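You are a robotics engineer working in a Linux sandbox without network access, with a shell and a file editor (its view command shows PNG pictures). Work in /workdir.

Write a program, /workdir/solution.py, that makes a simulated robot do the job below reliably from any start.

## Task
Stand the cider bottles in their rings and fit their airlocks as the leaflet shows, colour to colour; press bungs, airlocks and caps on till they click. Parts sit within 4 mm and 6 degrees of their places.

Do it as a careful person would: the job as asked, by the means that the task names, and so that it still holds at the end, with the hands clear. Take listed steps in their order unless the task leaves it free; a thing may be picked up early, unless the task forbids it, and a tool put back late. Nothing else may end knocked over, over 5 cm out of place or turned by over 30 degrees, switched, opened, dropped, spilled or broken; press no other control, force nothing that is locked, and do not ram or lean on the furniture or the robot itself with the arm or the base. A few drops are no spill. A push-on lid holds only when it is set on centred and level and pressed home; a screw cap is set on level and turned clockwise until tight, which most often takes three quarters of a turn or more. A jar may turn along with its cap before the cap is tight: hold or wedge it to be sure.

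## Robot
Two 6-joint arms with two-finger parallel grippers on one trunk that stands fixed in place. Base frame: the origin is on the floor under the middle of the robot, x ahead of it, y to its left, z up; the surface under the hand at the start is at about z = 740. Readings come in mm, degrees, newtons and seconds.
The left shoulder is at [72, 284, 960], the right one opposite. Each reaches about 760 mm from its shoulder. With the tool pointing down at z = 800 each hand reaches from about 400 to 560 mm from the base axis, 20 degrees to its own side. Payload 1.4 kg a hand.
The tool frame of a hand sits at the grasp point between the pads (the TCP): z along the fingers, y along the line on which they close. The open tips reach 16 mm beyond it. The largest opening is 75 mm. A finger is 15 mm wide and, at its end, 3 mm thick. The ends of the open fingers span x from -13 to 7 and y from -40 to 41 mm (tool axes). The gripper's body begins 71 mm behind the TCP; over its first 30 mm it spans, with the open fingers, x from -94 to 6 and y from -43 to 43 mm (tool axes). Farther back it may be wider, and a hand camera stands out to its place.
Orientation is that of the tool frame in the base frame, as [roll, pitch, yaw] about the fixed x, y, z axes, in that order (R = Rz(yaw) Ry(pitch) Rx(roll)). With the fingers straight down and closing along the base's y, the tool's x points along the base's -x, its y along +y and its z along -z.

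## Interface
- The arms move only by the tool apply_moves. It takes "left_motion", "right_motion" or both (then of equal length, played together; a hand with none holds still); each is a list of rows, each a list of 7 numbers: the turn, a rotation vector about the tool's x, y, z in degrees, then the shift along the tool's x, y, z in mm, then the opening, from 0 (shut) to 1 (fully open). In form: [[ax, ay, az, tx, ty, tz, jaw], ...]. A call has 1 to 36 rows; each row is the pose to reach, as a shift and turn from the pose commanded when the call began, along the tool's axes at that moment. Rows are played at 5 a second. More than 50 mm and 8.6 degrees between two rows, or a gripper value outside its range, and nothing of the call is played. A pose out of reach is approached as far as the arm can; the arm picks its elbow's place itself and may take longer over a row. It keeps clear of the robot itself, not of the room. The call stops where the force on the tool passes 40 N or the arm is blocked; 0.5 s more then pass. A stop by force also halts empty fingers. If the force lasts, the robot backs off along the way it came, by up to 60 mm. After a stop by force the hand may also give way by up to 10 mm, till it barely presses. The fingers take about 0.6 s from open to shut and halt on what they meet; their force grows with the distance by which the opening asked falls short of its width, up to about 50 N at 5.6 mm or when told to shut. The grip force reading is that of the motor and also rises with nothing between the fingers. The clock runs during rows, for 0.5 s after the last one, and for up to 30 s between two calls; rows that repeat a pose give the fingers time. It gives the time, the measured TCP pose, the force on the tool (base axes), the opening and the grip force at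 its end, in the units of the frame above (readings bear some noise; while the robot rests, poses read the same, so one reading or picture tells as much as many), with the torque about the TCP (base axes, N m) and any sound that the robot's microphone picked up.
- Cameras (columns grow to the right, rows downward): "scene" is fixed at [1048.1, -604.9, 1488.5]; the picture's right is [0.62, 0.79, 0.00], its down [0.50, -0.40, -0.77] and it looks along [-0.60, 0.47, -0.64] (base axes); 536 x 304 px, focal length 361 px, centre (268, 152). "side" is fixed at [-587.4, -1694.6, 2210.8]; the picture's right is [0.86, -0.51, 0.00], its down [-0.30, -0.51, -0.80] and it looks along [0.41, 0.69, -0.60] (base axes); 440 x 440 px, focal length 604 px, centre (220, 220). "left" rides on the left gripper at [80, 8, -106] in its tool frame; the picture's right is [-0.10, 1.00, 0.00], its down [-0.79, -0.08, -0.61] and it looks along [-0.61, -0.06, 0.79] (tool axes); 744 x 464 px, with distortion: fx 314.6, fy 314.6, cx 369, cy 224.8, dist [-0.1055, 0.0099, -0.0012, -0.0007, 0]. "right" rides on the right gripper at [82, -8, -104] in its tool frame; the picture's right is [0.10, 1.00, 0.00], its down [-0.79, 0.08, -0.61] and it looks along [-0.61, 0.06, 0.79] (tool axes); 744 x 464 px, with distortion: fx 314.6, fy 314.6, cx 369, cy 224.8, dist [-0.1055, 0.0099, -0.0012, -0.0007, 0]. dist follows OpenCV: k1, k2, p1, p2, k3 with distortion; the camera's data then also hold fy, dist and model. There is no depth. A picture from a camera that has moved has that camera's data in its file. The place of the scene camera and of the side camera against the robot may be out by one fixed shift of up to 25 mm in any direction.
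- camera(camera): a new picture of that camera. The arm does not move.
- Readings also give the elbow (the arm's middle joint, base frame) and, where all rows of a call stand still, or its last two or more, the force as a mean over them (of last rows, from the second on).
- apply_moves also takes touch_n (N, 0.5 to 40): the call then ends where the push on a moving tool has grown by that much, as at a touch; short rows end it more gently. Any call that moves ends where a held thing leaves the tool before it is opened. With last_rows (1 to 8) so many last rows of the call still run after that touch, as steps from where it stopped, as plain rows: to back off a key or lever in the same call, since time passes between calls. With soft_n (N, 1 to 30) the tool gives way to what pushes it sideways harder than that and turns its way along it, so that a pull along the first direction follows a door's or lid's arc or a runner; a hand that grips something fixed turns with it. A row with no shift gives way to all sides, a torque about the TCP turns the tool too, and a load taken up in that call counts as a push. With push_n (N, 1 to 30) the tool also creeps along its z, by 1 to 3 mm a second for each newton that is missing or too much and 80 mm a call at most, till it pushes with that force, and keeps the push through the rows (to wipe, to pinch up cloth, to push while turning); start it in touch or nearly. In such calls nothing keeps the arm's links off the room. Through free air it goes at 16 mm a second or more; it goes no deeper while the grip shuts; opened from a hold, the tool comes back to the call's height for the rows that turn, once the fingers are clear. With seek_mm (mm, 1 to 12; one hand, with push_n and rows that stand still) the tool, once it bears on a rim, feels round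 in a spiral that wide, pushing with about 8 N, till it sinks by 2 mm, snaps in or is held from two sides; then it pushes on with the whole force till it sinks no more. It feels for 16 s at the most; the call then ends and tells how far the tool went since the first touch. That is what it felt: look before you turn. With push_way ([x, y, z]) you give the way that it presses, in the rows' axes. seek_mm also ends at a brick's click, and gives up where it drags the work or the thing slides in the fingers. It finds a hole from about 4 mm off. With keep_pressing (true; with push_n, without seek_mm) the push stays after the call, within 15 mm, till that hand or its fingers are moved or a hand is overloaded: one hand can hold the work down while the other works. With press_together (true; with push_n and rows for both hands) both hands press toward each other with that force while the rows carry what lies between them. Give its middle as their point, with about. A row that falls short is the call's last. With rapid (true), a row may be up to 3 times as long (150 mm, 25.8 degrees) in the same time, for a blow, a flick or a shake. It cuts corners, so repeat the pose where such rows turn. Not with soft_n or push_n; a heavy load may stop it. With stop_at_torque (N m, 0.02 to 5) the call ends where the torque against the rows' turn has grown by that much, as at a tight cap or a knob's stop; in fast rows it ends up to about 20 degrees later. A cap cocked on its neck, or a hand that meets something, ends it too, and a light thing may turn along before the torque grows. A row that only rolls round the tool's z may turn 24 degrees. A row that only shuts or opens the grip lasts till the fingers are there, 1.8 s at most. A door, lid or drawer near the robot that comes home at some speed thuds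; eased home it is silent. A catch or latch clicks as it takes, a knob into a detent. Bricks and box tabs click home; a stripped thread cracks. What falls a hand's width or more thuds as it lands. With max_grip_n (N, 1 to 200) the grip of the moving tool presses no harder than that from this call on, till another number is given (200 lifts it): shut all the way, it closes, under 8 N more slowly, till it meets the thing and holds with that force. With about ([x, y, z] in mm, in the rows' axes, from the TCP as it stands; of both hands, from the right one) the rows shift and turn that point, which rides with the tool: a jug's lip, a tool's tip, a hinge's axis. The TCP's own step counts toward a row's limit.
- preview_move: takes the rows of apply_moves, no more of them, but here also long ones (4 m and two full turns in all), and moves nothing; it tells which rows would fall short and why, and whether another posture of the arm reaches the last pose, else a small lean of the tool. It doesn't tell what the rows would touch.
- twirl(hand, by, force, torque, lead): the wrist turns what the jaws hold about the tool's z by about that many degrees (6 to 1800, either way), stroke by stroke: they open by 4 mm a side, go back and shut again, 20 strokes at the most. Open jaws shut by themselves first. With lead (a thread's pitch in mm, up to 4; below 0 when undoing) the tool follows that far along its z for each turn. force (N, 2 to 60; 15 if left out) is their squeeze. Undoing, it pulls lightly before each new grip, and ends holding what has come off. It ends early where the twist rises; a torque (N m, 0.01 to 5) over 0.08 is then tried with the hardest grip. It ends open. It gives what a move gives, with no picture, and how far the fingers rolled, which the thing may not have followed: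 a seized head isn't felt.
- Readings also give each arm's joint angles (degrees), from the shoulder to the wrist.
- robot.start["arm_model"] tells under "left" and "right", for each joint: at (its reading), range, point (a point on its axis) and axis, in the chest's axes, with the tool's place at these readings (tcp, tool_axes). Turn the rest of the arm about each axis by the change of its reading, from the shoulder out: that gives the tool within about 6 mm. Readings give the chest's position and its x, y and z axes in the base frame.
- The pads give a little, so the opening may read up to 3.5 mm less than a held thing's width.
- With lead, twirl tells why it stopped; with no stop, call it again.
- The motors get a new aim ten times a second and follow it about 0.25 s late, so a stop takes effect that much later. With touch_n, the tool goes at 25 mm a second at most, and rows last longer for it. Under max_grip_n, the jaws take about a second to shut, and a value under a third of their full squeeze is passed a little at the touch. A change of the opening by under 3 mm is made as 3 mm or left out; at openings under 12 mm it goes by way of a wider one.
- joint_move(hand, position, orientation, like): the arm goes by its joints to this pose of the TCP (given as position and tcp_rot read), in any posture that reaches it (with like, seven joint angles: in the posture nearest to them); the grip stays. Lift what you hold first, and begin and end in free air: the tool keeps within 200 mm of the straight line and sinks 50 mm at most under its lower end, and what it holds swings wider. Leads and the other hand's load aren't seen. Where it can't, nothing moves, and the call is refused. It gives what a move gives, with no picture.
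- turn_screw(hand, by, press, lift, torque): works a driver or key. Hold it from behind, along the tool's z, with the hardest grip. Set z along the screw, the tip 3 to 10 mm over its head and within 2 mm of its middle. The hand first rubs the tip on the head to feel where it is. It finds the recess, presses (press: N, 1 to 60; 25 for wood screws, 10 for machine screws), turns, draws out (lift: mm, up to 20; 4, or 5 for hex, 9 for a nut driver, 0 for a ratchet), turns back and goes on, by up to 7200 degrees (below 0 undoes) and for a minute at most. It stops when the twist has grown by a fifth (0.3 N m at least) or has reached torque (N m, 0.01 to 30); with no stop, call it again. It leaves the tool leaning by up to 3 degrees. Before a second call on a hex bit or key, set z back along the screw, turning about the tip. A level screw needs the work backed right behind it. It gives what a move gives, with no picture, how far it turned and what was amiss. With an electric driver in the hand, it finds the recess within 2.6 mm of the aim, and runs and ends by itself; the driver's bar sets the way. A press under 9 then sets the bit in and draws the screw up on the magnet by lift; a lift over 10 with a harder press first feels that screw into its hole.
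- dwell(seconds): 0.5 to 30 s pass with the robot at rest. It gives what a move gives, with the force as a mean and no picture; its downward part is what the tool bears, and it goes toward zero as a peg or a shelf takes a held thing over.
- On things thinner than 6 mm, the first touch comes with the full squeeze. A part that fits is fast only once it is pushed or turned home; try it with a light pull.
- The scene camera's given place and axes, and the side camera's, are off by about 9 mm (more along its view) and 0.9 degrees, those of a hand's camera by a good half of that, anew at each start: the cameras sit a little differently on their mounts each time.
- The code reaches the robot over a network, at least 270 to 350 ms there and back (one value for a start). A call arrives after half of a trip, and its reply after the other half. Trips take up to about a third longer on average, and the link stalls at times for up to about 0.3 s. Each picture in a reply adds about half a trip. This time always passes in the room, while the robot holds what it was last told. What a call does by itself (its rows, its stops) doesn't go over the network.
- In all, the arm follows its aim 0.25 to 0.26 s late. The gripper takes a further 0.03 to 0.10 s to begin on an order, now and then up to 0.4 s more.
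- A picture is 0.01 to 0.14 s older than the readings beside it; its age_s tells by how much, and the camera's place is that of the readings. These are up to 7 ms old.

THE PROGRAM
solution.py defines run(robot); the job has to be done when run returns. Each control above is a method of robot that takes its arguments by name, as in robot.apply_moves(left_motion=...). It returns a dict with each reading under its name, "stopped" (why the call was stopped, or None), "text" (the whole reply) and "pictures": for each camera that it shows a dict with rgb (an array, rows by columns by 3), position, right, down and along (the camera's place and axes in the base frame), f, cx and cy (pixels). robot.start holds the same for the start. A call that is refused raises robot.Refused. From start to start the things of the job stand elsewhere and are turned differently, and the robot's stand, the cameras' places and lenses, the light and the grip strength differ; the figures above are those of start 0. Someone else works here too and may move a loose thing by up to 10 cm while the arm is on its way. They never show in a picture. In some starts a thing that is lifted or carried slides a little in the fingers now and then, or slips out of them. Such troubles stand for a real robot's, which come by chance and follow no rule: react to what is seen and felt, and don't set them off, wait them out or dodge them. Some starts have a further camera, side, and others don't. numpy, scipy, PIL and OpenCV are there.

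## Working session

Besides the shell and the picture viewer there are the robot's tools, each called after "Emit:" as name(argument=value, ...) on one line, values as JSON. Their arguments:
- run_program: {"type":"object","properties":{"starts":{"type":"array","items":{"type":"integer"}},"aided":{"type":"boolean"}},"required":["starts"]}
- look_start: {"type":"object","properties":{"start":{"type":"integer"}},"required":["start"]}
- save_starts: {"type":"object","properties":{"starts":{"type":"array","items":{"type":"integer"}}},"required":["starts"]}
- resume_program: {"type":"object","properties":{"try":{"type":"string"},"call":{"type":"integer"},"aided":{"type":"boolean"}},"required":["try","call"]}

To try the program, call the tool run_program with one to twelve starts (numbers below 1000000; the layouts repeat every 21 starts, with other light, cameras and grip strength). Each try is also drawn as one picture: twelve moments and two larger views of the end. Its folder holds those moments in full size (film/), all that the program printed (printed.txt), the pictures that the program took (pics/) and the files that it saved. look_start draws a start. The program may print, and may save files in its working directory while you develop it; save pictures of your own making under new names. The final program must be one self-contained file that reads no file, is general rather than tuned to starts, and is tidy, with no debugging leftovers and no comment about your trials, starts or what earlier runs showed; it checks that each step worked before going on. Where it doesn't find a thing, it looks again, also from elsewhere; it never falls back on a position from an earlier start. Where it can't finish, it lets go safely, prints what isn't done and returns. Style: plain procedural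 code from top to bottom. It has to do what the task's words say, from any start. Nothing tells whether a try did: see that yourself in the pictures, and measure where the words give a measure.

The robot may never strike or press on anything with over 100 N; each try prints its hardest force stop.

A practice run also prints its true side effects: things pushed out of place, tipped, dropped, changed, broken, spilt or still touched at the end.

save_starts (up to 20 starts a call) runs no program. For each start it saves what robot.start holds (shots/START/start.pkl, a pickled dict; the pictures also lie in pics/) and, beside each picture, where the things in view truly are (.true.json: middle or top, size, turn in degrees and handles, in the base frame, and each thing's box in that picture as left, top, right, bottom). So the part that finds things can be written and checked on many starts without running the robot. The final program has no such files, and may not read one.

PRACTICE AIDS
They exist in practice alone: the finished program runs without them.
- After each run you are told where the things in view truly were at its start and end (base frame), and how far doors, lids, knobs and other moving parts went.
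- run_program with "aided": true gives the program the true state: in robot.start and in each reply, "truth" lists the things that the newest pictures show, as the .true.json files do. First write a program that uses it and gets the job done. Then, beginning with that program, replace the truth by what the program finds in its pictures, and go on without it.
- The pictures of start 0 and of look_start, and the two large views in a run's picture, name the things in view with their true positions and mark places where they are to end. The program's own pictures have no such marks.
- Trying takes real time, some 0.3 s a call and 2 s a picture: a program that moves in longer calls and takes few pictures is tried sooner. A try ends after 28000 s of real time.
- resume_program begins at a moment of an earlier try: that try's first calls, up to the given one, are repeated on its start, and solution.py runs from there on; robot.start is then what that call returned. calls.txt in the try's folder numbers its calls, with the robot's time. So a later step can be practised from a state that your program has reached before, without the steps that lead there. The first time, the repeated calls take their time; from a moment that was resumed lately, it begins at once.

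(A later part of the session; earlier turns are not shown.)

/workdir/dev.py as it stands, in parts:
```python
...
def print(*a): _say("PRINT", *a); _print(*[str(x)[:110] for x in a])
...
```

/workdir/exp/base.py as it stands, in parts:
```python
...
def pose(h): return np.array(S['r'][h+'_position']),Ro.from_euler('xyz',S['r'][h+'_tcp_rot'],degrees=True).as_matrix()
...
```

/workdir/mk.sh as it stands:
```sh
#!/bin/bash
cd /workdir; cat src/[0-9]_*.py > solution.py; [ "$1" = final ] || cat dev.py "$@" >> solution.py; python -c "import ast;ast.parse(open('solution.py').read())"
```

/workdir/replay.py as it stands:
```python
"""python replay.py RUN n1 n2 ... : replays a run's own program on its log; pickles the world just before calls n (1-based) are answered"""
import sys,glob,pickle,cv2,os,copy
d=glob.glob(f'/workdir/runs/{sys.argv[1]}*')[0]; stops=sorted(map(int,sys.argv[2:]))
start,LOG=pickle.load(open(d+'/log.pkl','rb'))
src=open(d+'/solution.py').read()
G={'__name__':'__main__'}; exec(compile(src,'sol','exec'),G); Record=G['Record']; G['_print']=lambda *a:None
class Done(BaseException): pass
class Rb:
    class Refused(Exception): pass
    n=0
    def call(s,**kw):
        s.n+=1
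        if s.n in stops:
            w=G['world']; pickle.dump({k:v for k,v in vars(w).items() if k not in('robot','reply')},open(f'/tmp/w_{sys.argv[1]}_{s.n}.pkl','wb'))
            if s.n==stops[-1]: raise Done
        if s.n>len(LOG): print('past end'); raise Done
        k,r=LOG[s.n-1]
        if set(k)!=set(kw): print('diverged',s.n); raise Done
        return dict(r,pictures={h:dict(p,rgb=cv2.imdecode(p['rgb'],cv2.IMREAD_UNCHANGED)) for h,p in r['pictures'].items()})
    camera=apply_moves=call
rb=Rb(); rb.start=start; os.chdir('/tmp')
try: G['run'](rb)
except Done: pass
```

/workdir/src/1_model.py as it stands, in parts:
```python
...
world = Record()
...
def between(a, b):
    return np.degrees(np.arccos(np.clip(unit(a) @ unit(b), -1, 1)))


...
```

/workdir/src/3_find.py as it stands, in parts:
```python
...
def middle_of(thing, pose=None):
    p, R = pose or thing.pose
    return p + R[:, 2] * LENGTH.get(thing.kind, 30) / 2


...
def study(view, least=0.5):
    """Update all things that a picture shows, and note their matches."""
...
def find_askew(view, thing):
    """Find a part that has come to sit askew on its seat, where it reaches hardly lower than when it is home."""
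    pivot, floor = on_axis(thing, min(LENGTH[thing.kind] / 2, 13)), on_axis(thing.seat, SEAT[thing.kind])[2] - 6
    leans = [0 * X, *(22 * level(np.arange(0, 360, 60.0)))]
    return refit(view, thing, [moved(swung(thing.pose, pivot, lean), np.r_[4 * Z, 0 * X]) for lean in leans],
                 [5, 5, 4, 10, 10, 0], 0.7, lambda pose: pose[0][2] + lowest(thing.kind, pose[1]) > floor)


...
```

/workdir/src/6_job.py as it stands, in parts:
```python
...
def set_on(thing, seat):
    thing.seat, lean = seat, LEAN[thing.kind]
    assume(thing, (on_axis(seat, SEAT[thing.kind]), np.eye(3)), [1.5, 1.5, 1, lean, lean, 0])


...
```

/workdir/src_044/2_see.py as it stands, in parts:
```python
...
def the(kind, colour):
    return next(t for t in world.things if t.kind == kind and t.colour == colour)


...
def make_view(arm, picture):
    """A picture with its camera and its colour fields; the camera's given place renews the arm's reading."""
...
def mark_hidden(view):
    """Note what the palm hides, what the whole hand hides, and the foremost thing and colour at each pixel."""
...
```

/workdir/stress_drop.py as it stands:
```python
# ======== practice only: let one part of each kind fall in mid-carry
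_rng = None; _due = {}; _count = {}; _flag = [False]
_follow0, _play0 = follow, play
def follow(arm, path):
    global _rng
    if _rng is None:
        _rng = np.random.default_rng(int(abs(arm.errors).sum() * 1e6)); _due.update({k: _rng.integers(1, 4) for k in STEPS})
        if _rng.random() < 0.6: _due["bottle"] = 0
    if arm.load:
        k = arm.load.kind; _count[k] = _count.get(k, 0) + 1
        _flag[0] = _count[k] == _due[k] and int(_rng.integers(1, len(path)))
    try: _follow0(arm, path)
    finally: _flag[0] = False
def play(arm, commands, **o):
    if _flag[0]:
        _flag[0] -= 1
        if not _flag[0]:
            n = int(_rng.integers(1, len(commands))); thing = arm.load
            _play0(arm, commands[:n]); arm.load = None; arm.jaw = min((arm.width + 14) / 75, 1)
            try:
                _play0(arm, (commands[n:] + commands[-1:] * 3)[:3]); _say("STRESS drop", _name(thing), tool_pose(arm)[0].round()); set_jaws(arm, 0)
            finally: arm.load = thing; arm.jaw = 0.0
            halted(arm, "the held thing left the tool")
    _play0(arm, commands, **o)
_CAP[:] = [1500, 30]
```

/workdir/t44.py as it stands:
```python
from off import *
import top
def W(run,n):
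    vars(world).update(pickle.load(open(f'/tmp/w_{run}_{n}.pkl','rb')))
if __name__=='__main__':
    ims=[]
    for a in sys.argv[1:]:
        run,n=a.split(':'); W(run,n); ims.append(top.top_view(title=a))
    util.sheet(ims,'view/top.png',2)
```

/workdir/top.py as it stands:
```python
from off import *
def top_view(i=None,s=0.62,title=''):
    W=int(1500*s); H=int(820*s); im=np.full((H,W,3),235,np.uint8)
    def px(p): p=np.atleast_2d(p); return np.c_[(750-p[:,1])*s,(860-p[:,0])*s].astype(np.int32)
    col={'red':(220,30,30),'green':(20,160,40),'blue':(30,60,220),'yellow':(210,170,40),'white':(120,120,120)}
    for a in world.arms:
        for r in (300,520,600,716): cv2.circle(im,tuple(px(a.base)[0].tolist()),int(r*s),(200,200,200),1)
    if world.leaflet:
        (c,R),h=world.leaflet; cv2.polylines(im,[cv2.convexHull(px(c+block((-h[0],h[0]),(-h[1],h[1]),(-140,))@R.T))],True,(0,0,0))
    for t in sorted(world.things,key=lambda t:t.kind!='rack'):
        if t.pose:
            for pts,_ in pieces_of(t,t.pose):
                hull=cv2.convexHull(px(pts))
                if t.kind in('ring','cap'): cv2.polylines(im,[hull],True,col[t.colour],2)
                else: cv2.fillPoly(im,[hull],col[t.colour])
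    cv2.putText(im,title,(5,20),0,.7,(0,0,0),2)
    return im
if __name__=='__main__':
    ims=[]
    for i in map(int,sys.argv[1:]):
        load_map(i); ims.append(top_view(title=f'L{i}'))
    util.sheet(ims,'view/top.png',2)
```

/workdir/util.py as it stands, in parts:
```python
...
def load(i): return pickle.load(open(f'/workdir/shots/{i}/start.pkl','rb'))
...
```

```bash
cd /workdir && export OMP_NUM_THREADS=1 && timeout 550 python replay.py 045_start204552 74 79 221 224 257 267 && cat > t61.py <<'E'
from t44 import *
import cv2
run=sys.argv[1]; s,L=pickle.load(open(f'runs/{run}/log.pkl','rb'))
for n in map(int,sys.argv[2:]):
    W(run,n); kw,r=L[n-1]; arm=world.arms[kw['camera']=='right']; p=r['pictures'][kw['camera']]
    view=make_view(arm,dict(p,rgb=cv2.imdecode(p['rgb'],cv2.IMREAD_UNCHANGED))); study(view)
    t=the('bottle','red'); set_on(t,the('ring','red')); mark_hidden(view)
    m=find_askew(view,t); print(n,m and (round(m.score,2),middle_of(t),between(t.pose[1][:,2],Z)))
E
python t61.py 045_start204552 74 79 221 224 257 267
```

```text
74 None
79 None
221 None
224 None
257 None
267 None
```

```bash
cd /workdir && sed -i 's/if _rng.random() < 0.6: _due\["bottle"\] = 0/if _rng.random() < 0.3: _due["bottle"] = 0/' stress_drop.py && bash mk.sh stress_drop.py; python -c "
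import random
random.seed(46); print([random.randrange(5000,47000)*21+l for l in (0,3,4,6,7,9,10,13,12)])"
```

```text
[210105, 655497, 159982, 915081, 912730, 419526, 978274, 814771, 314151]
```

Emit:
run_program(starts=[210105,655497,159982,915081,912730,419526,978274,814771,314151], aided=true)

```text
start 210105: the program ran to its end; ended at 2059 s after 1106 calls; force stops 0; side effects: none; picture: runs/046_start210105/film.png
truly, at the start (base frame, mm): red trial bottle middle [316.0, 210.0, 812.0], turned -42.0 degrees; airlock float middle [316.0, -224.0, 762.0], turned 169.0 degrees; green trial bottle middle [641.0, -34.0, 812.0], turned 47.0 degrees; airlock float middle [488.0, -501.0, 762.0], turned 174.0 degrees; blue trial bottle middle [628.0, 107.0, 812.0], turned 46.0 degrees; airlock float middle [739.0, -301.0, 762.0], turned -62.0 degrees; red bung middle [262.0, -297.0, 753.0], turned -41.0 degrees; red airlock middle [524.0, -539.0, 757.0], turned 75.0 degrees; red airlock cap middle [336.0, -394.0, 747.0], turned -163.0 degrees; green bung middle [321.0, -492.0, 753.0], turned -78.0 degrees; green airlock middle [522.0, -249.0, 757.0], turned -110.0 degrees; green airlock cap middle [495.0, -595.0, 747.0], turned 54.0 degrees; blue bung middle [532.0, -426.0, 753.0], turned -126.0 degrees; blue airlock middle [599.0, -146.0, 757.0], turned -10.0 degrees; blue airlock cap middle [463.0, -331.0, 747.0], turned 29.0 degrees; airlock rack middle [610.0, -350.0, 755.0], turned -90.0 degrees
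truly, at the end (base frame, mm): red trial bottle middle [501.0, 49.0, 832.0], turned -64.0 degrees; airlock float middle [500.0, -50.0, 959.0], turned -164.0 degrees; green trial bottle middle [499.0, -50.0, 832.0], turned 52.0 degrees; airlock float middle [501.0, -149.0, 959.0], turned -144.0 degrees; blue trial bottle middle [501.0, -150.0, 832.0], turned 34.0 degrees; airlock float middle [501.0, 51.0, 959.0], turned 61.0 degrees; red bung middle [501.0, 49.0, 906.0], turned 84.0 degrees; red airlock middle [501.0, 49.0, 944.0], turned 27.0 degrees; red airlock cap middle [501.0, 49.0, 983.0], turned -80.0 degrees; green bung middle [499.0, -50.0, 906.0], turned -12.0 degrees; green airlock middle [499.0, -50.0, 944.0], turned -169.0 degrees; green airlock cap middle [499.0, -50.0, 983.0], turned 119.0 degrees; blue bung middle [501.0, -150.0, 906.0], turned -94.0 degrees; blue airlock middle [501.0, -150.0, 944.0], turned -109.0 degrees; blue airlock cap middle [501.0, -150.0, 983.0], turned 53.0 degrees
red bung: it slipped from the fingers
red bung: the held part is not seen
red bung: it does not go in
red bung: it does not go in
blue airlock: it has moved
blue airlock: it has moved
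green airlock: it slipped from the fingers
white float: it slipped from the fingers
white float: it slipped from the fingers
red cap: it slipped from the fingers
All three bottles are fitted.
calls 1106 pics 248 t 2059 cpu 128

start 655497: the program ran to its end; ended at 1704 s after 890 calls; force stops 0; side effects: none; picture: runs/046_start655497/film.png
truly, at the start (base frame, mm): red trial bottle middle [318.0, 293.0, 812.0], turned 141.0 degrees; airlock float middle [376.0, -337.0, 762.0], turned -30.0 degrees; green trial bottle middle [598.0, 430.0, 812.0], turned -20.0 degrees; airlock float middle [379.0, 189.0, 762.0], turned -4.0 degrees; blue trial bottle middle [440.0, 383.0, 812.0], turned 132.0 degrees; airlock float middle [368.0, -383.0, 762.0], turned 164.0 degrees; red bung middle [713.0, -319.0, 753.0], turned -15.0 degrees; red airlock middle [475.0, -441.0, 757.0], turned -128.0 degrees; red airlock cap middle [547.0, -342.0, 747.0], turned -136.0 degrees; green bung middle [625.0, -393.0, 753.0], turned 76.0 degrees; green airlock middle [637.0, 56.0, 757.0], turned 70.0 degrees; green airlock cap middle [314.0, -169.0, 747.0], turned -105.0 degrees; blue bung middle [369.0, -33.0, 753.0], turned -147.0 degrees; blue airlock middle [707.0, -170.0, 757.0], turned -88.0 degrees; blue airlock cap middle [666.0, -63.0, 747.0], turned -104.0 degrees; airlock rack middle [610.0, -200.0, 755.0], turned -90.0 degrees
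truly, at the end (base frame, mm): red trial bottle middle [499.0, 200.0, 832.0], turned 110.0 degrees; green trial bottle middle [502.0, 99.0, 832.0], turned -61.0 degrees; airlock float middle [500.0, 200.0, 959.0], turned 4.0 degrees; blue trial bottle middle [498.0, 0.0, 832.0], turned 81.0 degrees; airlock float middle [501.0, 100.0, 959.0], turned -161.0 degrees; red bung middle [499.0, 200.0, 906.0], turned 59.0 degrees; red airlock middle [499.0, 200.0, 944.0], turned -177.0 degrees; red airlock cap middle [499.0, 200.0, 983.0], turned -68.0 degrees; green bung middle [502.0, 99.0, 906.0], turned 111.0 degrees; green airlock middle [502.0, 99.0, 944.0], turned 131.0 degrees; green airlock cap middle [502.0, 99.0, 983.0], turned -67.0 degrees; blue bung middle [498.0, 0.0, 906.0], turned -158.0 degrees; blue airlock middle [498.0, 0.0, 944.0], turned -59.0 degrees; blue airlock cap middle [498.0, 0.0, 983.0], turned -91.0 degrees
green bung: it slipped from the fingers
blue airlock: it slipped from the fingers
white float: it slipped from the fingers
white float: it lies badly in the fingers
red cap: it slipped from the fingers
All three bottles are fitted.
calls 890 pics 197 t 1704 cpu 110

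start 159982: the program ran to its end; ended at 925 s after 427 calls; force stops 0; side effects: none; picture: runs/046_start159982/film.png
truly, at the start (base frame, mm): red trial bottle middle [329.0, 678.0, 812.0], turned 75.0 degrees; airlock float middle [726.0, 338.0, 762.0], turned -26.0 degrees; green trial bottle middle [-4.0, 742.0, 812.0], turned 27.0 degrees; airlock float middle [488.0, 293.0, 762.0], turned 170.0 degrees; blue trial bottle middle [74.0, 649.0, 812.0], turned -171.0 degrees; airlock float middle [388.0, 488.0, 762.0], turned -143.0 degrees; red bung middle [565.0, 44.0, 753.0], turned 175.0 degrees; red airlock middle [415.0, 274.0, 757.0], turned -98.0 degrees; red airlock cap middle [762.0, 189.0, 747.0], turned 41.0 degrees; green bung middle [542.0, 524.0, 753.0], turned 126.0 degrees; green airlock middle [520.0, 426.0, 757.0], turned 73.0 degrees; green airlock cap middle [508.0, 204.0, 747.0], turned 159.0 degrees; blue bung middle [418.0, 106.0, 753.0], turned -105.0 degrees; blue airlock middle [488.0, 600.0, 758.0], turned 126.0 degrees; blue airlock cap middle [484.0, 545.0, 747.0], turned 132.0 degrees
truly, at the end (base frame, mm): red trial bottle middle [246.0, 531.0, 832.0], turned 71.0 degrees; airlock float middle [726.0, 338.0, 762.0], turned -26.0 degrees; green trial bottle middle [318.0, 459.0, 832.0], turned -39.0 degrees; airlock float middle [488.0, 293.0, 762.0], turned 170.0 degrees; blue trial bottle middle [388.0, 389.0, 832.0], turned 118.0 degrees; airlock float middle [388.0, 488.0, 762.0], turned -143.0 degrees; red bung middle [246.0, 531.0, 906.0], turned -106.0 degrees; red airlock middle [415.0, 274.0, 757.0], turned -98.0 degrees; red airlock cap middle [762.0, 189.0, 747.0], turned 41.0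 degrees; green bung middle [318.0, 459.0, 906.0], turned 135.0 degrees; green airlock middle [520.0, 426.0, 757.0], turned 73.0 degrees; green airlock cap middle [508.0, 204.0, 747.0], turned 159.0 degrees; blue bung middle [70.0, 633.0, 754.0], turned -85.0 degrees; blue airlock middle [488.0, 600.0, 758.0], turned 126.0 degrees; blue airlock cap middle [484.0, 545.0, 747.0], turned 132.0 degrees
blue bung: it slipped from the fingers
Not fitted: blue bung, red cap, green cap, blue cap, red airlock, green airlock, blue airlock, white float, wh
calls 427 pics 116 t 925 cpu 169

start 915081: the program ran to its end; ended at 986 s after 473 calls; force stops 0; side effects: none; picture: runs/046_start915081/film.png
truly, at the start (base frame, mm): red trial bottle middle [300.0, 390.0, 812.0], turned -46.0 degrees; airlock float middle [599.0, 64.0, 762.0], turned -158.0 degrees; green trial bottle middle [401.0, 257.0, 812.0], turned 152.0 degrees; airlock float middle [691.0, -13.0, 762.0], turned 84.0 degrees; blue trial bottle middle [698.0, 323.0, 812.0], turned 107.0 degrees; airlock float middle [610.0, -109.0, 762.0], turned 139.0 degrees; red bung middle [452.0, -256.0, 753.0], turned -89.0 degrees; red airlock middle [652.0, -178.0, 757.0], turned -95.0 degrees; red airlock cap middle [518.0, -227.0, 747.0], turned -147.0 degrees; green bung middle [556.0, -467.0, 753.0], turned -137.0 degrees; green airlock middle [502.0, -369.0, 757.0], turned 85.0 degrees; green airlock cap middle [460.0, -497.0, 747.0], turned 53.0 degrees; blue bung middle [442.0, -347.0, 753.0], turned -4.0 degrees; blue airlock middle [689.0, -285.0, 757.0], turned -83.0 degrees; blue airlock cap middle [299.0, -242.0, 747.0], turned 108.0 degrees; airlock rack middle [598.0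, -297.0, 755.0], turned -90.0 degrees
truly, at the end (base frame, mm): red trial bottle middle [500.0, 100.0, 832.0], turned -113.0 degrees; airlock float middle [599.0, 64.0, 762.0], turned -158.0 degrees; green trial bottle middle [500.0, 0.0, 832.0], turned 125.0 degrees; airlock float middle [345.0, 126.0, 762.0], turned 117.0 degrees; blue trial bottle middle [501.0, -100.0, 832.0], turned 63.0 degrees; airlock float middle [610.0, -109.0, 762.0], turned 139.0 degrees; red bung middle [500.0, 100.0, 906.0], turned -56.0 degrees; red airlock middle [500.0, 100.0, 944.0], turned -157.0 degrees; red airlock cap middle [518.0, -227.0, 747.0], turned -147.0 degrees; green bung middle [500.0, 0.0, 906.0], turned -82.0 degrees; green airlock middle [500.0, 0.0, 944.0], turned -152.0 degrees; green airlock cap middle [460.0, -497.0, 747.0], turned 53.0 degrees; blue bung middle [501.0, -100.0, 906.0], turned 29.0 degrees; blue airlock middle [743.0, -7.0, 757.0], turned 167.0 degrees; blue airlock cap middle [299.0, -242.0, 747.0], turned 108.0 degrees
blue bung: it slipped from the fingers
blue airlock: it slipped from the fingers
blue airlock: no hand can get at it
blue airlock: no hand can get at it
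blue airlock: no hand can get at it
blue airlock: no hand can get at it
blue airlock: no hand can get at it
blue airlock: the fingers missed it
blue airlock: no hand can get at it
blue airlock: no hand can get at it
blue airlock: no hand can get at it
blue airlock: it is barely in reach
Not fitted: red cap, green cap, blue cap, blue airlock, white float, white float, white float
calls 473 pics 115 t 986 cpu 63

start 912730: the program ran to its end; ended at 2428 s after 1078 calls; force stops 0; side effects: cider cap blue on the floor; picture: runs/046_start912730/film.png
truly, at the start (base frame, mm): red trial bottle middle [254.0, 376.0, 812.0], turned 31.0 degrees; airlock float middle [604.0, -92.0, 762.0], turned -86.0 degrees; green trial bottle middle [430.0, 594.0, 812.0], turned -20.0 degrees; airlock float middle [556.0, 168.0, 762.0], turned 19.0 degrees; blue trial bottle middle [586.0, 613.0, 812.0], turned -75.0 degrees; airlock float middle [474.0, 174.0, 762.0], turned 59.0 degrees; red bung middle [401.0, -42.0, 753.0], turned 84.0 degrees; red airlock middle [432.0, 13.0, 757.0], turned -82.0 degrees; red airlock cap middle [628.0, -162.0, 747.0], turned 27.0 degrees; green bung middle [543.0, -220.0, 753.0], turned 33.0 degrees; green airlock middle [612.0, -4.0, 757.0], turned -33.0 degrees; green airlock cap middle [341.0, 30.0, 747.0], turned -33.0 degrees; blue bung middle [688.0, -75.0, 753.0], turned 176.0 degrees; blue airlock middle [642.0, 153.0, 757.0], turned 104.0 degrees; blue airlock cap middle [580.0, 283.0, 747.0], turned 23.0 degrees; airlock rack middle [547.0, 46.0, 755.0], turned -86.0 degrees
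truly, at the end (base frame, mm): red trial bottle middle [448.0, 450.0, 832.0], turned 1.0 degrees; airlock float middle [449.0, 450.0, 959.0], turned -20.0 degrees; green trial bottle middle [451.0, 351.0, 832.0], turned -47.0 degrees; airlock float middle [450.0, 350.0, 959.0], turned 105.0 degrees; blue trial bottle middle [450.0, 249.0, 832.0], turned -113.0 degrees; airlock float middle [450.0, 249.0, 959.0], turned -17.0 degrees; red bung middle [448.0, 450.0, 906.0], turned 161.0 degrees; red airlock middle [448.0, 450.0, 944.0], turned 105.0 degrees; red airlock cap middle [448.0, 450.0, 983.0], turned 112.0 degrees; green bung middle [451.0, 351.0, 906.0], turned 85.0 degrees; green airlock middle [451.0, 351.0, 944.0], turned 46.0 degrees; green airlock cap middle [451.0, 351.0, 983.0], turned 18.0 degrees; blue bung middle [450.0, 249.0, 906.0], turned -120.0 degrees; blue airlock middle [450.0, 249.0, 944.0], turned 146.0 degrees; blue airlock cap middle [196.0, -783.0, 7.0], turned 33.0 degrees
green bung: it slipped from the fingers
green airlock: it slipped from the fingers
white float: it slipped from the fingers
red cap: it has moved
blue cap: it slipped from the fingers
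blue cap: not found
blue cap: not found
blue cap: not found
blue cap: not found
Not fitted: blue cap
calls 1078 pics 304 t 2428 cpu 175

start 419526: the program ran to its end; ended at 1753 s after 749 calls; force stops 0; side effects: cider lock green on the floor; picture: runs/046_start419526/film.png
truly, at the start (base frame, mm): red trial bottle middle [308.0, 357.0, 812.0], turned 43.0 degrees; airlock float middle [593.0, 228.0, 762.0], turned -39.0 degrees; green trial bottle middle [421.0, 272.0, 812.0], turned -125.0 degrees; airlock float middle [595.0, -16.0, 762.0], turned 85.0 degrees; blue trial bottle middle [365.0, 156.0, 812.0], turned -176.0 degrees; airlock float middle [710.0, -34.0, 762.0], turned 113.0 degrees; red bung middle [542.0, -431.0, 753.0], turned -129.0 degrees; red airlock middle [469.0, -431.0, 757.0], turned -168.0 degrees; red airlock cap middle [434.0, -288.0, 747.0], turned 81.0 degrees; green bung middle [683.0, -269.0, 753.0], turned -126.0 degrees; green airlock middle [552.0, -303.0, 757.0], turned 151.0 degrees; green airlock cap middle [359.0, 38.0, 747.0], turned -154.0 degrees; blue bung middle [678.0, 39.0, 753.0], turned 162.0 degrees; blue airlock middle [426.0, -196.0, 757.0], turned -142.0 degrees; blue airlock cap middle [282.0, -67.0, 747.0], turned -26.0 degrees
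truly, at the end (base frame, mm): red trial bottle middle [501.0, 198.0, 832.0], turned -4.0 degrees; airlock float middle [593.0, 228.0, 762.0], turned -39.0 degrees; green trial bottle middle [501.0, 100.0, 832.0], turned -145.0 degrees; airlock float middle [595.0, -16.0, 762.0], turned 85.0 degrees; blue trial bottle middle [500.0, 0.0, 832.0], turned 161.0 degrees; airlock float middle [710.0, -34.0, 762.0], turned 113.0 degrees; red bung middle [501.0, 198.0, 906.0], turned -50.0 degrees; red airlock middle [501.0, 198.0, 944.0], turned 132.0 degrees; red airlock cap middle [434.0, -288.0, 747.0], turned 81.0 degrees; green bung middle [501.0, 100.0, 906.0], turned -86.0 degrees; green airlock middle [195.0, 404.0, 17.0], turned -7.0 degrees; green airlock cap middle [359.0, 38.0, 747.0], turned -154.0 degrees; blue bung middle [500.0, 0.0, 906.0], turned 179.0 degrees; blue airlock middle [500.0, 0.0, 944.0], turned -145.0 degrees; blue airlock cap middle [282.0, -67.0, 747.0], turned -26.0 degrees
red bung: it slipped from the fingers
green airlock: it slipped from the fingers
green airlock: not found
green airlock: not found
green airlock: not found
green airlock: not found
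Not fitted: red cap, green cap, blue cap, green airlock, white float, white float, white float
calls 749 pics 226 t 1753 cpu 80

start 978274: the program ran to its end; ended at 1823 s after 951 calls; force stops 0; side effects: none; picture: runs/046_start978274/film.png
truly, at the start (base frame, mm): red trial bottle middle [333.0, 676.0, 812.0], turned -108.0 degrees; airlock float middle [332.0, 320.0, 762.0], turned 8.0 degrees; green trial bottle middle [521.0, 682.0, 812.0], turned 90.0 degrees; airlock float middle [273.0, 175.0, 762.0], turned -177.0 degrees; blue trial bottle middle [623.0, 442.0, 812.0], turned 102.0 degrees; airlock float middle [583.0, 215.0, 762.0], turned -74.0 degrees; red bung middle [652.0, -16.0, 753.0], turned 48.0 degrees; red airlock middle [629.0, 103.0, 757.0], turned -27.0 degrees; red airlock cap middle [356.0, 122.0, 747.0], turned 38.0 degrees; green bung middle [629.0, 162.0, 753.0], turned -30.0 degrees; green airlock middle [557.0, 361.0, 757.0], turned -39.0 degrees; green airlock cap middle [249.0, -48.0, 747.0], turned 126.0 degrees; blue bung middle [366.0, -181.0, 753.0], turned -82.0 degrees; blue airlock middle [526.0, 173.0, 757.0], turned -76.0 degrees; blue airlock cap middle [474.0, -177.0, 747.0], turned 94.0 degrees
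truly, at the end (base frame, mm): red trial bottle middle [450.0, 449.0, 832.0], turned 72.0 degrees; airlock float middle [451.0, 351.0, 959.0], turned 3.0 degrees; green trial bottle middle [450.0, 349.0, 832.0], turned 58.0 degrees; airlock float middle [449.0, 252.0, 959.0], turned -124.0 degrees; blue trial bottle middle [451.0, 250.0, 832.0], turned 81.0 degrees; airlock float middle [450.0, 452.0, 959.0], turned -71.0 degrees; red bung middle [450.0, 449.0, 906.0], turned 94.0 degrees; red airlock middle [450.0, 449.0, 944.0], turned 120.0 degrees; red airlock cap middle [450.0, 449.0, 983.0], turned 91.0 degrees; green bung middle [450.0, 349.0, 906.0], turned 39.0 degrees; green airlock middle [450.0, 349.0, 944.0], turned 92.0 degrees; green airlock cap middle [450.0, 349.0, 983.0], turned 131.0 degrees; blue bung middle [451.0, 250.0, 906.0], turned -29.0 degrees; blue airlock middle [451.0, 250.0, 944.0], turned -83.0 degrees; blue airlock cap middle [451.0, 250.0, 983.0], turned 137.0 degrees
red bottle: it slipped from the fingers
blue bung: it slipped from the fingers
red airlock: it slipped from the fingers
white float: it slipped from the fingers
green cap: it slipped from the fingers
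green cap: it has moved
green cap: it has moved
green cap: it has moved
green cap: it has moved
green cap: it slipped from the fingers
All three bottles are fitted.
calls 951 pics 210 t 1823 cpu 131

start 814771: the program ran to its end; ended at 1908 s after 878 calls; force stops 0; side effects: none; picture: runs/046_start814771/film.png
truly, at the start (base frame, mm): red trial bottle middle [390.0, 376.0, 812.0], turned -118.0 degrees; airlock float middle [707.0, -4.0, 762.0], turned -167.0 degrees; green trial bottle middle [745.0, 402.0, 812.0], turned -91.0 degrees; airlock float middle [593.0, 29.0, 762.0], turned 72.0 degrees; blue trial bottle middle [653.0, 155.0, 812.0], turned -23.0 degrees; airlock float middle [541.0, -466.0, 762.0], turned 99.0 degrees; red bung middle [312.0, -196.0, 753.0], turned -140.0 degrees; red airlock middle [461.0, -353.0, 757.0], turned 8.0 degrees; red airlock cap middle [393.0, -135.0, 747.0], turned 20.0 degrees; green bung middle [458.0, -161.0, 753.0], turned -125.0 degrees; green airlock middle [689.0, -276.0, 757.0], turned -145.0 degrees; green airlock cap middle [389.0, -361.0, 747.0], turned -111.0 degrees; blue bung middle [491.0, -293.0, 753.0], turned 2.0 degrees; blue airlock middle [703.0, -186.0, 757.0], turned 23.0 degrees; blue airlock cap middle [324.0, -2.0, 747.0], turned 42.0 degrees
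truly, at the end (base frame, mm): red trial bottle middle [499.0, 199.0, 832.0], turned -145.0 degrees; airlock float middle [499.0, 0.0, 959.0], turned -131.0 degrees; green trial bottle middle [499.0, 99.0, 832.0], turned -125.0 degrees; airlock float middle [501.0, 199.0, 959.0], turned 40.0 degrees; blue trial bottle middle [499.0, 0.0, 832.0], turned -44.0 degrees; airlock float middle [497.0, 100.0, 959.0], turned 161.0 degrees; red bung middle [499.0, 199.0, 906.0], turned 100.0 degrees; red airlock middle [499.0, 199.0, 944.0], turned 39.0 degrees; red airlock cap middle [499.0, 199.0, 983.0], turned 60.0 degrees; green bung middle [499.0, 99.0, 906.0], turned -100.0 degrees; green airlock middle [499.0, 99.0, 944.0], turned 145.0 degrees; green airlock cap middle [499.0, 99.0, 983.0], turned -15.0 degrees; blue bung middle [499.0, 0.0, 906.0], turned 35.0 degrees; blue airlock middle [499.0, 0.0, 944.0], turned -14.0 degrees; blue airlock cap middle [499.0, 0.0, 983.0], turned 105.0 degrees
red bung: it slipped from the fingers
red bung: it has moved
blue airlock: it slipped from the fingers
white float: it slipped from the fingers
green cap: it slipped from the fingers
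green cap: it has moved
green cap: it has moved
green cap: it has moved
green cap: it has moved
All three bottles are fitted.
calls 878 pics 205 t 1908 cpu 149

start 314151: the program ran to its end; ended at 1650 s after 817 calls; force stops 0; side effects: none; picture: runs/046_start314151/film.png
truly, at the start (base frame, mm): red trial bottle middle [574.0, 340.0, 812.0], turned 86.0 degrees; airlock float middle [717.0, -146.0, 762.0], turned 38.0 degrees; green trial bottle middle [366.0, 151.0, 812.0], turned -94.0 degrees; airlock float middle [294.0, -199.0, 762.0], turned -13.0 degrees; blue trial bottle middle [342.0, 282.0, 812.0], turned -137.0 degrees; airlock float middle [463.0, -109.0, 762.0], turned -97.0 degrees; red bung middle [544.0, -436.0, 753.0], turned -117.0 degrees; red airlock middle [570.0, -104.0, 757.0], turned -97.0 degrees; red airlock cap middle [445.0, -227.0, 747.0], turned 168.0 degrees; green bung middle [764.0, -349.0, 753.0], turned -106.0 degrees; green airlock middle [726.0, -391.0, 757.0], turned 14.0 degrees; green airlock cap middle [627.0, -37.0, 747.0], turned 1.0 degrees; blue bung middle [487.0, -367.0, 753.0], turned -8.0 degrees; blue airlock middle [621.0, 68.0, 757.0], turned 118.0 degrees; blue airlock cap middle [387.0, -125.0, 747.0], turned -24.0 degrees; airlock rack middle [589.0, -213.0, 755.0], turned -89.0 degrees
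truly, at the end (base frame, mm): red trial bottle middle [499.0, 199.0, 832.0], turned 67.0 degrees; airlock float middle [502.0, 101.0, 959.0], turned 69.0 degrees; green trial bottle middle [501.0, 100.0, 832.0], turned -92.0 degrees; airlock float middle [501.0, 2.0, 959.0], turned 21.0 degrees; blue trial bottle middle [500.0, 1.0, 832.0], turned -157.0 degrees; airlock float middle [499.0, 201.0, 959.0], turned -67.0 degrees; red bung middle [499.0, 199.0, 906.0], turned 84.0 degrees; red airlock middle [499.0, 199.0, 944.0], turned -178.0 degrees; red airlock cap middle [499.0, 199.0, 983.0], turned -151.0 degrees; green bung middle [501.0, 100.0, 906.0], turned -62.0 degrees; green airlock middle [501.0, 100.0, 944.0], turned 152.0 degrees; green airlock cap middle [501.0, 100.0, 983.0], turned 9.0 degrees; blue bung middle [500.0, 1.0, 906.0], turned 35.0 degrees; blue airlock middle [500.0, 1.0, 944.0], turned 159.0 degrees; blue airlock cap middle [500.0, 1.0, 983.0], turned 13.0 degrees
red bung: it slipped from the fingers
red bung: it has moved
blue airlock: it slipped from the fingers
white float: it slipped from the fingers
blue cap: it slipped from the fingers
All three bottles are fitted.
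calls 817 pics 184 t 1649 cpu 125
```

```bash
cd /workdir && grep -n "STRESS" runs/046_*/trace.txt | cut -c9-90 | sed 's/trace.txt://' | tr '\n' ';' | cut -c1-2600; echo; echo; awk '/STRESS drop bun/{f=1} f' runs/046_start159982/trace.txt | cut -c1-170 | head -70
```

```text
_start159982/111:237  471.6 STRESS drop bun-b [408. 158. 830.];_start210105/121:239  472.6 STRESS drop bun-r [ 284. -247.  832.];_start210105/393:635 1133.0 STRESS drop air-g [471. -69. 981.];_start210105/511:851 1566.1 STRESS drop flo-w [ 489. -441.  849.];_start210105/626:1047 1949.0 STRESS drop cap-r [ 424.   -7. 1044.];_start314151/109:199  405.9 STRESS drop bun-r [ 532. -378.  825.];_start314151/203:353  700.6 STRESS drop air-b [470.  21. 977.];_start314151/329:585 1210.4 STRESS drop flo-w [348. 147. 872.];_start314151/431:769 1544.3 STRESS drop cap-b [ 433.  -51. 1021.];_start419526/105:206  407.0 STRESS drop bun-r [ 526. -376.  827.];_start419526/159:298  604.0 STRESS drop air-g [447. 154. 961.];_start655497/96:181  362.2 STRESS drop bun-g [ 622. -339.  827.];_start655497/219:402  725.4 STRESS drop air-b [469.  23. 978.];_start655497/341:637 1224.9 STRESS drop flo-w [ 365. -386.  857.];_start655497/429:797 1546.2 STRESS drop cap-r [ 444.  190. 1021.];_start814771/112:219  401.2 STRESS drop bun-r [ 343. -137.  825.];_start814771/180:332  666.9 STRESS drop air-b [465.  23. 976.];_start814771/306:562 1203.9 STRESS drop flo-w [366. 149. 873.];_start814771/418:737 1567.3 STRESS drop cap-g [ 485.   15. 1043.];_start912730/106:179  373.4 STRESS drop bun-g [ 529. -174.  825.];_start912730/179:298  622.8 STRESS drop air-g [405. 315. 967.];_start912730/309:536 1094.4 STRESS drop flo-w [560. 170. 871.];_start912730/389:676 1390.6 STRESS drop cap-b [ 418.  272. 1032.];_start915081/123:225  432.8 STRESS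 drop bun-b [ 439. -304.  856.];_start915081/167:295  558.9 STRESS drop air-b [ 470. -147.  960.];_start978274/147:277  524.3 STRESS drop bun-b [ 392. -115.  827.];_start978274/208:385  730.5 STRESS drop air-r [414. 440. 973.];_start978274/343:639 1209.1 STRESS drop flo-w [328. 322. 874.];_start978274/427:790 1464.9 STRESS drop cap-g [ 370.  315. 1019.];


237  471.6 STRESS drop bun-b [408. 158. 830.]
238  475.5    set_jaws w0.0 f5.9
238  475.5 PRINT blue bung: it slipped from the fingers
238  475.5 recover 
239  477.2    set_jaws w20.0 f0.0
239  477.2 search bun-b 
243  484.4    locate bun-b 0.98  est[465.   81.6 753.3] t180 err[-1.  -2.4  0.3] t180
243  484.4 pick bun-b  ('r', [43.0, 549.0, 758.0, -0.0, 48.0, 0.0], np.float64(34.0))
246  498.1    locate rac-y None  true[[608.0, 325.0, 755.0]]
246  498.1    look bun-b[1.00 n74 s2.4] est[465.9  81.3 753.3] t180 err[-0.1 -2.7  0.3] t180
248  500.9    look bun-b[0.98 n82 s1.7] est[466.4  81.2 753.4] t180 err[ 0.4 -2.8  0.4] t180
250  504.3    settle miss[-0.2  0.  -0. ] trim[-0.   0.   0.1 -0.4 -0.1 -0.1]
251  507.6    set_jaws w30.1 f10.3
252  509.9 put_down right  
253  509.9    look bun-b[0.97 n86 s1.1] est[466.3  82.2 787.8] t180 err[ 0.3 -1.8  0.8] t180
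256  524.2    look bun-b[0.89 n79 s0.8] est[380.1 143.4 778.9] t179 err[ 0.1 -0.6 -0.1] t180
258  527.7    settle miss[-0.1 -0.1 -0.1] trim[ 0.   0.1 -0.1 -0.2  0.   0.1]
260  531.0    set_jaws w49.9 f0.1
261  532.9 pick bun-b  ('r', [54.0, 540.0, 757.0, 0.0, 50.0, 0.0], np.float64(34.0))
263  536.1    locate rac-y None  true[[608.0, 325.0, 755.0]]
263  536.1    look bun-b[1.00 n77 s0.6] est[379.5 144.1 753. ] t180 err[-0.5 -1.9 -0. ] t180
265  538.9    look bun-b[1.00 n85 s1.3] est[379.6 144.4 752.8] t180 err[-0.4 -1.6 -0.2] t180
267  542.4    settle miss[0.1 0.7 0.8] trim[-0.   0.  -0.1 -0.3  0.   0.1]
268  545.5    set_jaws w29.3 f12.0
269  547.8 put_down right  
270  547.8    look bun-b[0.80 n70 s1.4] est[378.9 143.8 786.8] t180 err[-0.1 -2.2 -0.2] t180
272  557.0    look bun-b[0.83 n74 s1.3] est[378.3 143.  777.5] t179 err[-0.7 -2.  -0.5] t180
273  559.2    settle miss[-0.5 -1.3 -0.2] trim[0. 0. 0. 0. 0. 0.]
275  562.5    set_jaws w49.3 f0.1
276  564.4 pick bun-b  ('r', [54.0, 540.0, 758.0, 10.0, 48.0, 0.0], np.float64(34.0))
278  567.2    locate air-g None 
278  567.2    look bun-b[1.00 n77 s0.8]
280  570.1    look bun-b[0.95 n80 s1.0]
282  573.6    settle miss[ 0.1  0.3 -0.1] trim[-0.   0.1 -0.1 -0.2 -0.1 -0.2]
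283  576.6    set_jaws w29.9 f12.0
284  578.9 put_down right  
285  578.9    locate rac-y None  true[[608.0, 325.0, 755.0]]
285  578.9    look bun-b[0.82 n62 s0.9] est[378.3 143.9 785.9] t179 err[-0.7 -2.1 -0.1] t180
288  593.9    look bun-b[0.96 n85 s0.8] est[379.4 143.  778.5] t180 err[-0.6 -2.   0.5] t179
290  597.4    settle miss[0.6 0.4 0.7] trim[ 0.1  0.1 -0.2 -0.1  0.2  0. ]
292  600.7    set_jaws w49.7 f0.1
293  602.4 pick bun-b  ('r', [54.0, 540.0, 757.0, 10.0, 50.0, 0.0], np.float64(34.0))
295  606.3    locate cap-b None 
295  606.3    look bun-b[1.00 n75 s0.8]
297  609.3    look bun-b[0.99 n85 s0.8]
299  612.9    settle miss[ 0.1  0.5 -0.2] trim[ 0.   0.2 -0.3 -0.   0.   0.1]
300  615.8    set_jaws w30.1 f11.0
301  618.0 put_down right  
302  618.0    locate rac-y None  true[[608.0, 325.0, 755.0]]
302  618.0    look bun-b[0.82 n62 s0.4] est[379.9 144.6 786.3] t180 err[-1.1 -2.4  0.3] t180
304  630.2    look bun-b[0.86 n77 s1.9] est[378.6 142.4 778.5] t179 err[-1.4 -2.6  0.5] t180
305  632.5    settle miss[-0.8 -0.6  0.7] trim[0. 0. 0. 0. 0. 0.]
307  635.9    set_jaws w50.0 f0.0
308  637.9 pick bun-b  ('r', [54.0, 540.0, 757.0, 10.0, 50.0, 0.0], np.float64(34.0))
310  640.9    locate cap-b None  true[[484.0, 545.0, 747.0]]
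310  640.9    look bun-b[1.00 n78 s0.7] est[379.7 144.2 753. ] t180 err[-0.3 -1.8  0. ] t180
312  643.9    look bun-b[0.99 n83 s0.9] est[379.4 144.3 752.9] t180 err[-0.6 -1.7 -0.1] t180
314  647.4    settle miss[0.5 0.4 0.9] trim[ 0.   0.1 -0.2 -0.  -0.1 -0. ]
315  650.5    set_jaws w29.9 f9.1
316  652.7 put_down right  
317  652.7    locate rac-y None  true[[608.0, 325.0, 755.0]]
317  652.7    look bun-b[0.82 n63 s1.8] est[379.1 143.8 786.1] t179 err[-0.9 -2.2  0.1] t180
319  666.3    locate rac-y None  true[[608.0, 325.0, 755.0]]
319  666.3    look bun-b[0.83 n67 s1.0] est[378.3 144.9 779.1] t180 err[-0.7 -2.1  0.1] t179
320  668.8    settle miss[-0.5 -1.1  0.1] trim[0. 0. 0. 0. 0. 0.]
322  672.2    set_jaws w49.7 f0.0
323  674.1 pick bun-b  ('r', [54.0, 540.0, 757.0, 0.0, 50.0, 0.0], np.float64(34.0))
325  677.5    locate rac-y None  true[[608.0, 325.0, 755.0]]
325  677.5    look bun-b[1.00 n76 s1.0] est[381.1 142.9 753.1] t180 err[-0.9 -2.1  0.1] t180
327  680.4    look bun-b[1.00 n86 s1.4] est[381.1 142.9 752.9] t180 err[-0.9 -2.1 -0.1] t180
```

```bash
cd /workdir && awk '/STRESS drop air/{f=1} f' runs/046_start915081/trace.txt | grep -E "air-b|PRINT|tow" | cut -c1-170 | head -40; echo; awk '/STRESS drop cap/{f=1} f' runs/046_start814771/trace.txt | grep -E "cap-g|PRINT|tow|put_down" | cut -c1-170 | head -60
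```

```text
295  558.9 STRESS drop air-b [ 470. -147.  960.]
296  563.3 PRINT blue airlock: it slipped from the fingers
302  574.7 search air-b 
306  584.6    locate air-b None  true[[745.0, -13.0, 757.0]]
309  593.7    locate air-b 0.83  est[747.5 -12.8 755.3] t91 err[ 2.5  0.2 -1.7] t91
309  593.7 PRINT blue airlock: no hand can get at it
309  593.7 search air-b 
315  612.9    locate air-b 0.91  est[745.8 -13.9 756.5] t91 err[ 0.8 -0.9 -0.5] t91
315  612.9 PRINT blue airlock: no hand can get at it
315  612.9 PRINT blue airlock: no hand can get at it
315  612.9 search air-b 
321  637.4    locate air-b 0.91  est[746.1 -13.7 756.5] t91 err[ 1.1 -0.7 -0.5] t91
421  844.0 PRINT blue airlock: no hand can get at it
422  846.1 PRINT blue airlock: no hand can get at it
422  846.1 search air-b 
429  864.6    locate air-b None  true[[745.0, -13.0, 757.0]]
433  877.1    locate air-b 0.93  est[743.6 -16.2 759.6] t92 err[-1.4 -3.2  2.6] t91
433  877.1 pick air-b  ('r', [20.0, 728.0, 767.0, 41.0, 56.0, -28.0], np.float64(17.0))
436  884.9    look air-b[0.92 n98 s3.9] est[745.5 -16.4 758.1] t92 err[ 0.5 -3.4  1.1] t91
438  887.6    look air-b[0.83 n70 s1.6] est[744.5 -14.4 757.6] t92 err[-0.5 -1.4  0.6] t91
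445  901.7 PRINT blue airlock: the fingers missed it
446  903.3 PRINT blue airlock: no hand can get at it
447  905.4 search air-b 
454  925.0    locate air-b None  true[[743.0, -7.0, 757.0]]
458  937.5    locate air-b 0.95  est[744.4  -6.8 756.6] t92 err[ 1.4  0.2 -0.4] t90
458  937.5 PRINT blue airlock: no hand can get at it
458  937.5 PRINT blue airlock: no hand can get at it
458  937.5 search air-b 
464  956.5    locate air-b None  true[[743.0, -7.0, 757.0]]
468  969.4    locate air-b 0.97  est[740.8  -8.9 758.8] t92 err[-2.2 -1.9  1.8] t90
468  969.4 pick air-b  ('r', [21.0, 718.0, 767.0, 40.0, 56.0, -20.0], np.float64(17.0))
471  976.7    look air-b[0.87 n72 s3.4] est[744.1  -8.7 756.8] t90 err[ 1.1 -1.7 -0.2] t90
471  976.7 PRINT blue airlock: it is barely in reach
473  986.1 PRINT Not fitted: red cap, green cap, blue cap, blue airlock, white float, white float, white float

737 1567.3 STRESS drop cap-g [ 485.   15. 1043.]
738 1572.0 PRINT green cap: it slipped from the fingers
739 1573.6 search cap-g 
745 1587.2    locate cap-g None  true[[515.0, -239.0, 747.0]]
748 1593.8      open cap-g 0
748 1593.8    locate cap-g 0.89  est[ 512.  -239.4  746.9] t180 err[-3.  -0.4 -0.1] t180
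748 1593.8 pick cap-g  ('r', [8.0, 448.0, 757.0, -0.0, 52.0, 0.0], np.float64(40.0))
752 1605.0    look cap-g[0.88 n68 s3.8] est[ 512.3 -242.9  746.3] t180 err[-2.7 -3.9 -0.7] t180
754 1607.6    look cap-g[0.92 n77 s3.1] est[ 510.6 -244.5  746.2] t180 err[-4.4 -5.5 -0.8] t180
757 1615.3 put_down right  
758 1615.3    look cap-g[0.91 n78 s0.5] est[ 509.7 -244.9  779.6] t180 err[-3.3 -4.9 -0.4] t180
761 1628.8    look cap-g[0.97 n83 s0.4] est[332.5   5.2 786.9] t90 err[-5.5 -0.8 -0.1] t90
765 1636.3 pick cap-g  ('l', [-48.0, 410.0, 770.0, -4.0, -12.0, 0.0], np.float64(40.0))
771 1657.2    locate cap-g 0.92  est[348.7 -18.  747. ] t180 err[-4.3  0.   0. ] t180
771 1657.2    look cap-g[0.92 n59 s0.6] est[348.7 -18.  747. ] t180 err[-4.3  0.   0. ] t180
771 1657.2 PRINT green cap: it has moved
771 1657.2 pick cap-g  ('l', [-48.0, 422.0, 757.0, 0.0, 52.0, 0.0], np.float64(40.0))
773 1666.1    look cap-g[0.93 n66 s2.5] est[348.3 -17.3 746.8] t180 err[-4.7  0.7 -0.2] t180
775 1668.8    look cap-g[0.99 n76 s1.5] est[347.3 -17.2 746.7] t179 err[-5.7  0.8 -0.3] t180
779 1677.3 put_down left  
780 1677.3    look cap-g[0.97 n78 s0.9] est[348.3 -17.1 780.2] t179 err[-4.7 -0.1  0.2] t180
783 1690.7    look cap-g[0.96 n77 s1.0] est[333.5 190.4 786.2] t91 err[-5.5  2.4 -0.8] t90
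787 1698.0 pick cap-g  ('l', [-23.0, 295.0, 770.0, -79.0, -16.0, 0.0], np.float64(40.0))
791 1713.1    locate cap-g 0.89 
791 1713.1    look cap-g[0.89 n55 s0.7]
791 1713.1 PRINT green cap: it has moved
791 1713.1 pick cap-g  ('l', [-26.0, 297.0, 760.0, -10.0, 28.0, 0.0], np.float64(40.0))
793 1720.0      open cap-g 14
793 1720.0      open cap-g 14
793 1720.0    locate cap-g 0.93 
793 1720.0    look cap-g[0.93 n67 s0.9]
793 1720.0 PRINT green cap: it has moved
793 1720.0 pick cap-g  ('r', [60.0, 530.0, 757.0, 10.0, 52.0, 0.0], np.float64(40.0))
797 1736.1    look cap-g[0.99 n76 s2.5]
799 1738.8    look cap-g[0.96 n78 s3.3]
803 1747.5 put_down right  
804 1747.5    look cap-g[0.96 n82 s0.6] est[326.3 163.6 779.9] t180 err[-7.7 -1.4 -1.1] t180
807 1758.2    look cap-g[0.94 n80 s0.6] est[310.2 -44.2 785.4] t90 err[-7.8 -0.2 -0.6] t90
811 1765.2 pick cap-g  ('r', [45.0, 356.0, 770.0, -99.0, -16.0, 0.0], np.float64(40.0))
814 1778.0    locate cap-g 0.91 
814 1778.0    look cap-g[0.91 n58 s0.4]
814 1778.0 PRINT green cap: it has moved
814 1778.0 pick cap-g  ('r', [41.0, 346.0, 757.0, 10.0, 52.0, 0.0], np.float64(40.0))
817 1789.4    look cap-g[1.00 n76 s1.2]
819 1792.1    look cap-g[0.99 n81 s0.6]
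823 1800.5 put_down right  
824 1800.5    look cap-g[0.86 n73 s1.1] est[321.7 -65.4 781.5] t179 err[-5.3 -2.4  0.5] t180
827 1812.0    look cap-g[0.97 n83 s1.3] est[309.9  26.5 787.7] t91 err[-6.1 -0.5 -0.3] t90
831 1819.2 pick cap-g  ('l', [-48.0, 377.0, 770.0, 0.0, -12.0, 0.0], np.float64(40.0))
837 1839.5    look cap-g[1.00 n60 s0.7] est[308.9  25.  759.8] t91 err[-5.1  0.  -0.2] t90
839 1842.2    look cap-g[0.97 n73 s1.1] est[308.8  24.9 759.8] t91 err[-5.2 -0.1 -0.2] t90
845 1851.7    look cap-g[0.99 n86 s1.4] est[307.8  25.2 793.4] t91 err[-4.2  0.2  0.4] t90
848 1859.5    look cap-g[0.66 n57 s2.0] est[ 470.   113.3 1005.3] t0 err[-2.   1.3  1.3] t1 | bot-g[0.96 n92 s0.7] est[496.3 100.4 833.6] t0 err[-2.7  1.4  1.6] t0
850 1861.9    look cap-g[0.69 n60 s1.1] est[ 497.8  101.4 1008.6] t0 err[-1.2  1.4  1.6] t1 | bot-g[0.96 n74 s2.0] est[496.  100.5 833.6] t0 err[-3.   1.5  1.6] t0
856 1870.4    look cap-g UNSEEN[0.48 n29 s3.7] est[497.6 100.4 985.5] t0 err[-1.4  1.4  1.5] t1 | bot-g[0.97 n103 s0.1] est[496.  100.4 833.6] t0 err[-3.   1.4  1.6] t0
858 1874.5 press cap-g left 
861 1880.3    look cap-g[0.96 n66 s1.2] est[496.8 100.4 984.9] t1 err[-2.2  1.4  0.9] t0 | bot-g[0.92 n70 s1.0] est[496.1 100.3 833.6] t0 err[-2.9  1.3  1.6] t0
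878 1908.1 PRINT All three bottles are fitted.
```

```bash
cd /workdir && export OMP_NUM_THREADS=1 && (timeout 550 python replay.py 046_start915081 310 322 459 & timeout 550 python replay.py 046_start159982 244 254 262 271 400; wait) ; python t44.py 046_start915081:322 046_start159982:262; awk '/STRESS drop bun/{f=1} f' runs/046_start159982/trace.txt | grep -E "pick" | cut -c1-100 | tail -8
```

```text
293  602.4 pick bun-b  ('r', [54.0, 540.0, 757.0, 10.0, 50.0, 0.0], np.float64(34.0))
308  637.9 pick bun-b  ('r', [54.0, 540.0, 757.0, 10.0, 50.0, 0.0], np.float64(34.0))
323  674.1 pick bun-b  ('r', [54.0, 540.0, 757.0, 0.0, 50.0, 0.0], np.float64(34.0))
339  710.5 pick bun-b  ('r', [54.0, 540.0, 758.0, 0.0, 48.0, 0.0], np.float64(34.0))
355  747.9 pick bun-b  ('r', [54.0, 540.0, 757.0, 10.0, 50.0, 0.0], np.float64(34.0))
370  783.9 pick bun-b  ('r', [57.0, 545.0, 758.0, -10.0, 48.0, 0.0], np.float64(34.0))
387  823.8 pick bun-b  ('r', [55.0, 541.0, 758.0, -20.0, 48.0, 0.0], np.float64(34.0))
404  862.8 pick bun-b  ('l', [-26.0, 348.0, 758.0, 0.0, 48.0, 0.0], np.float64(34.0))
```

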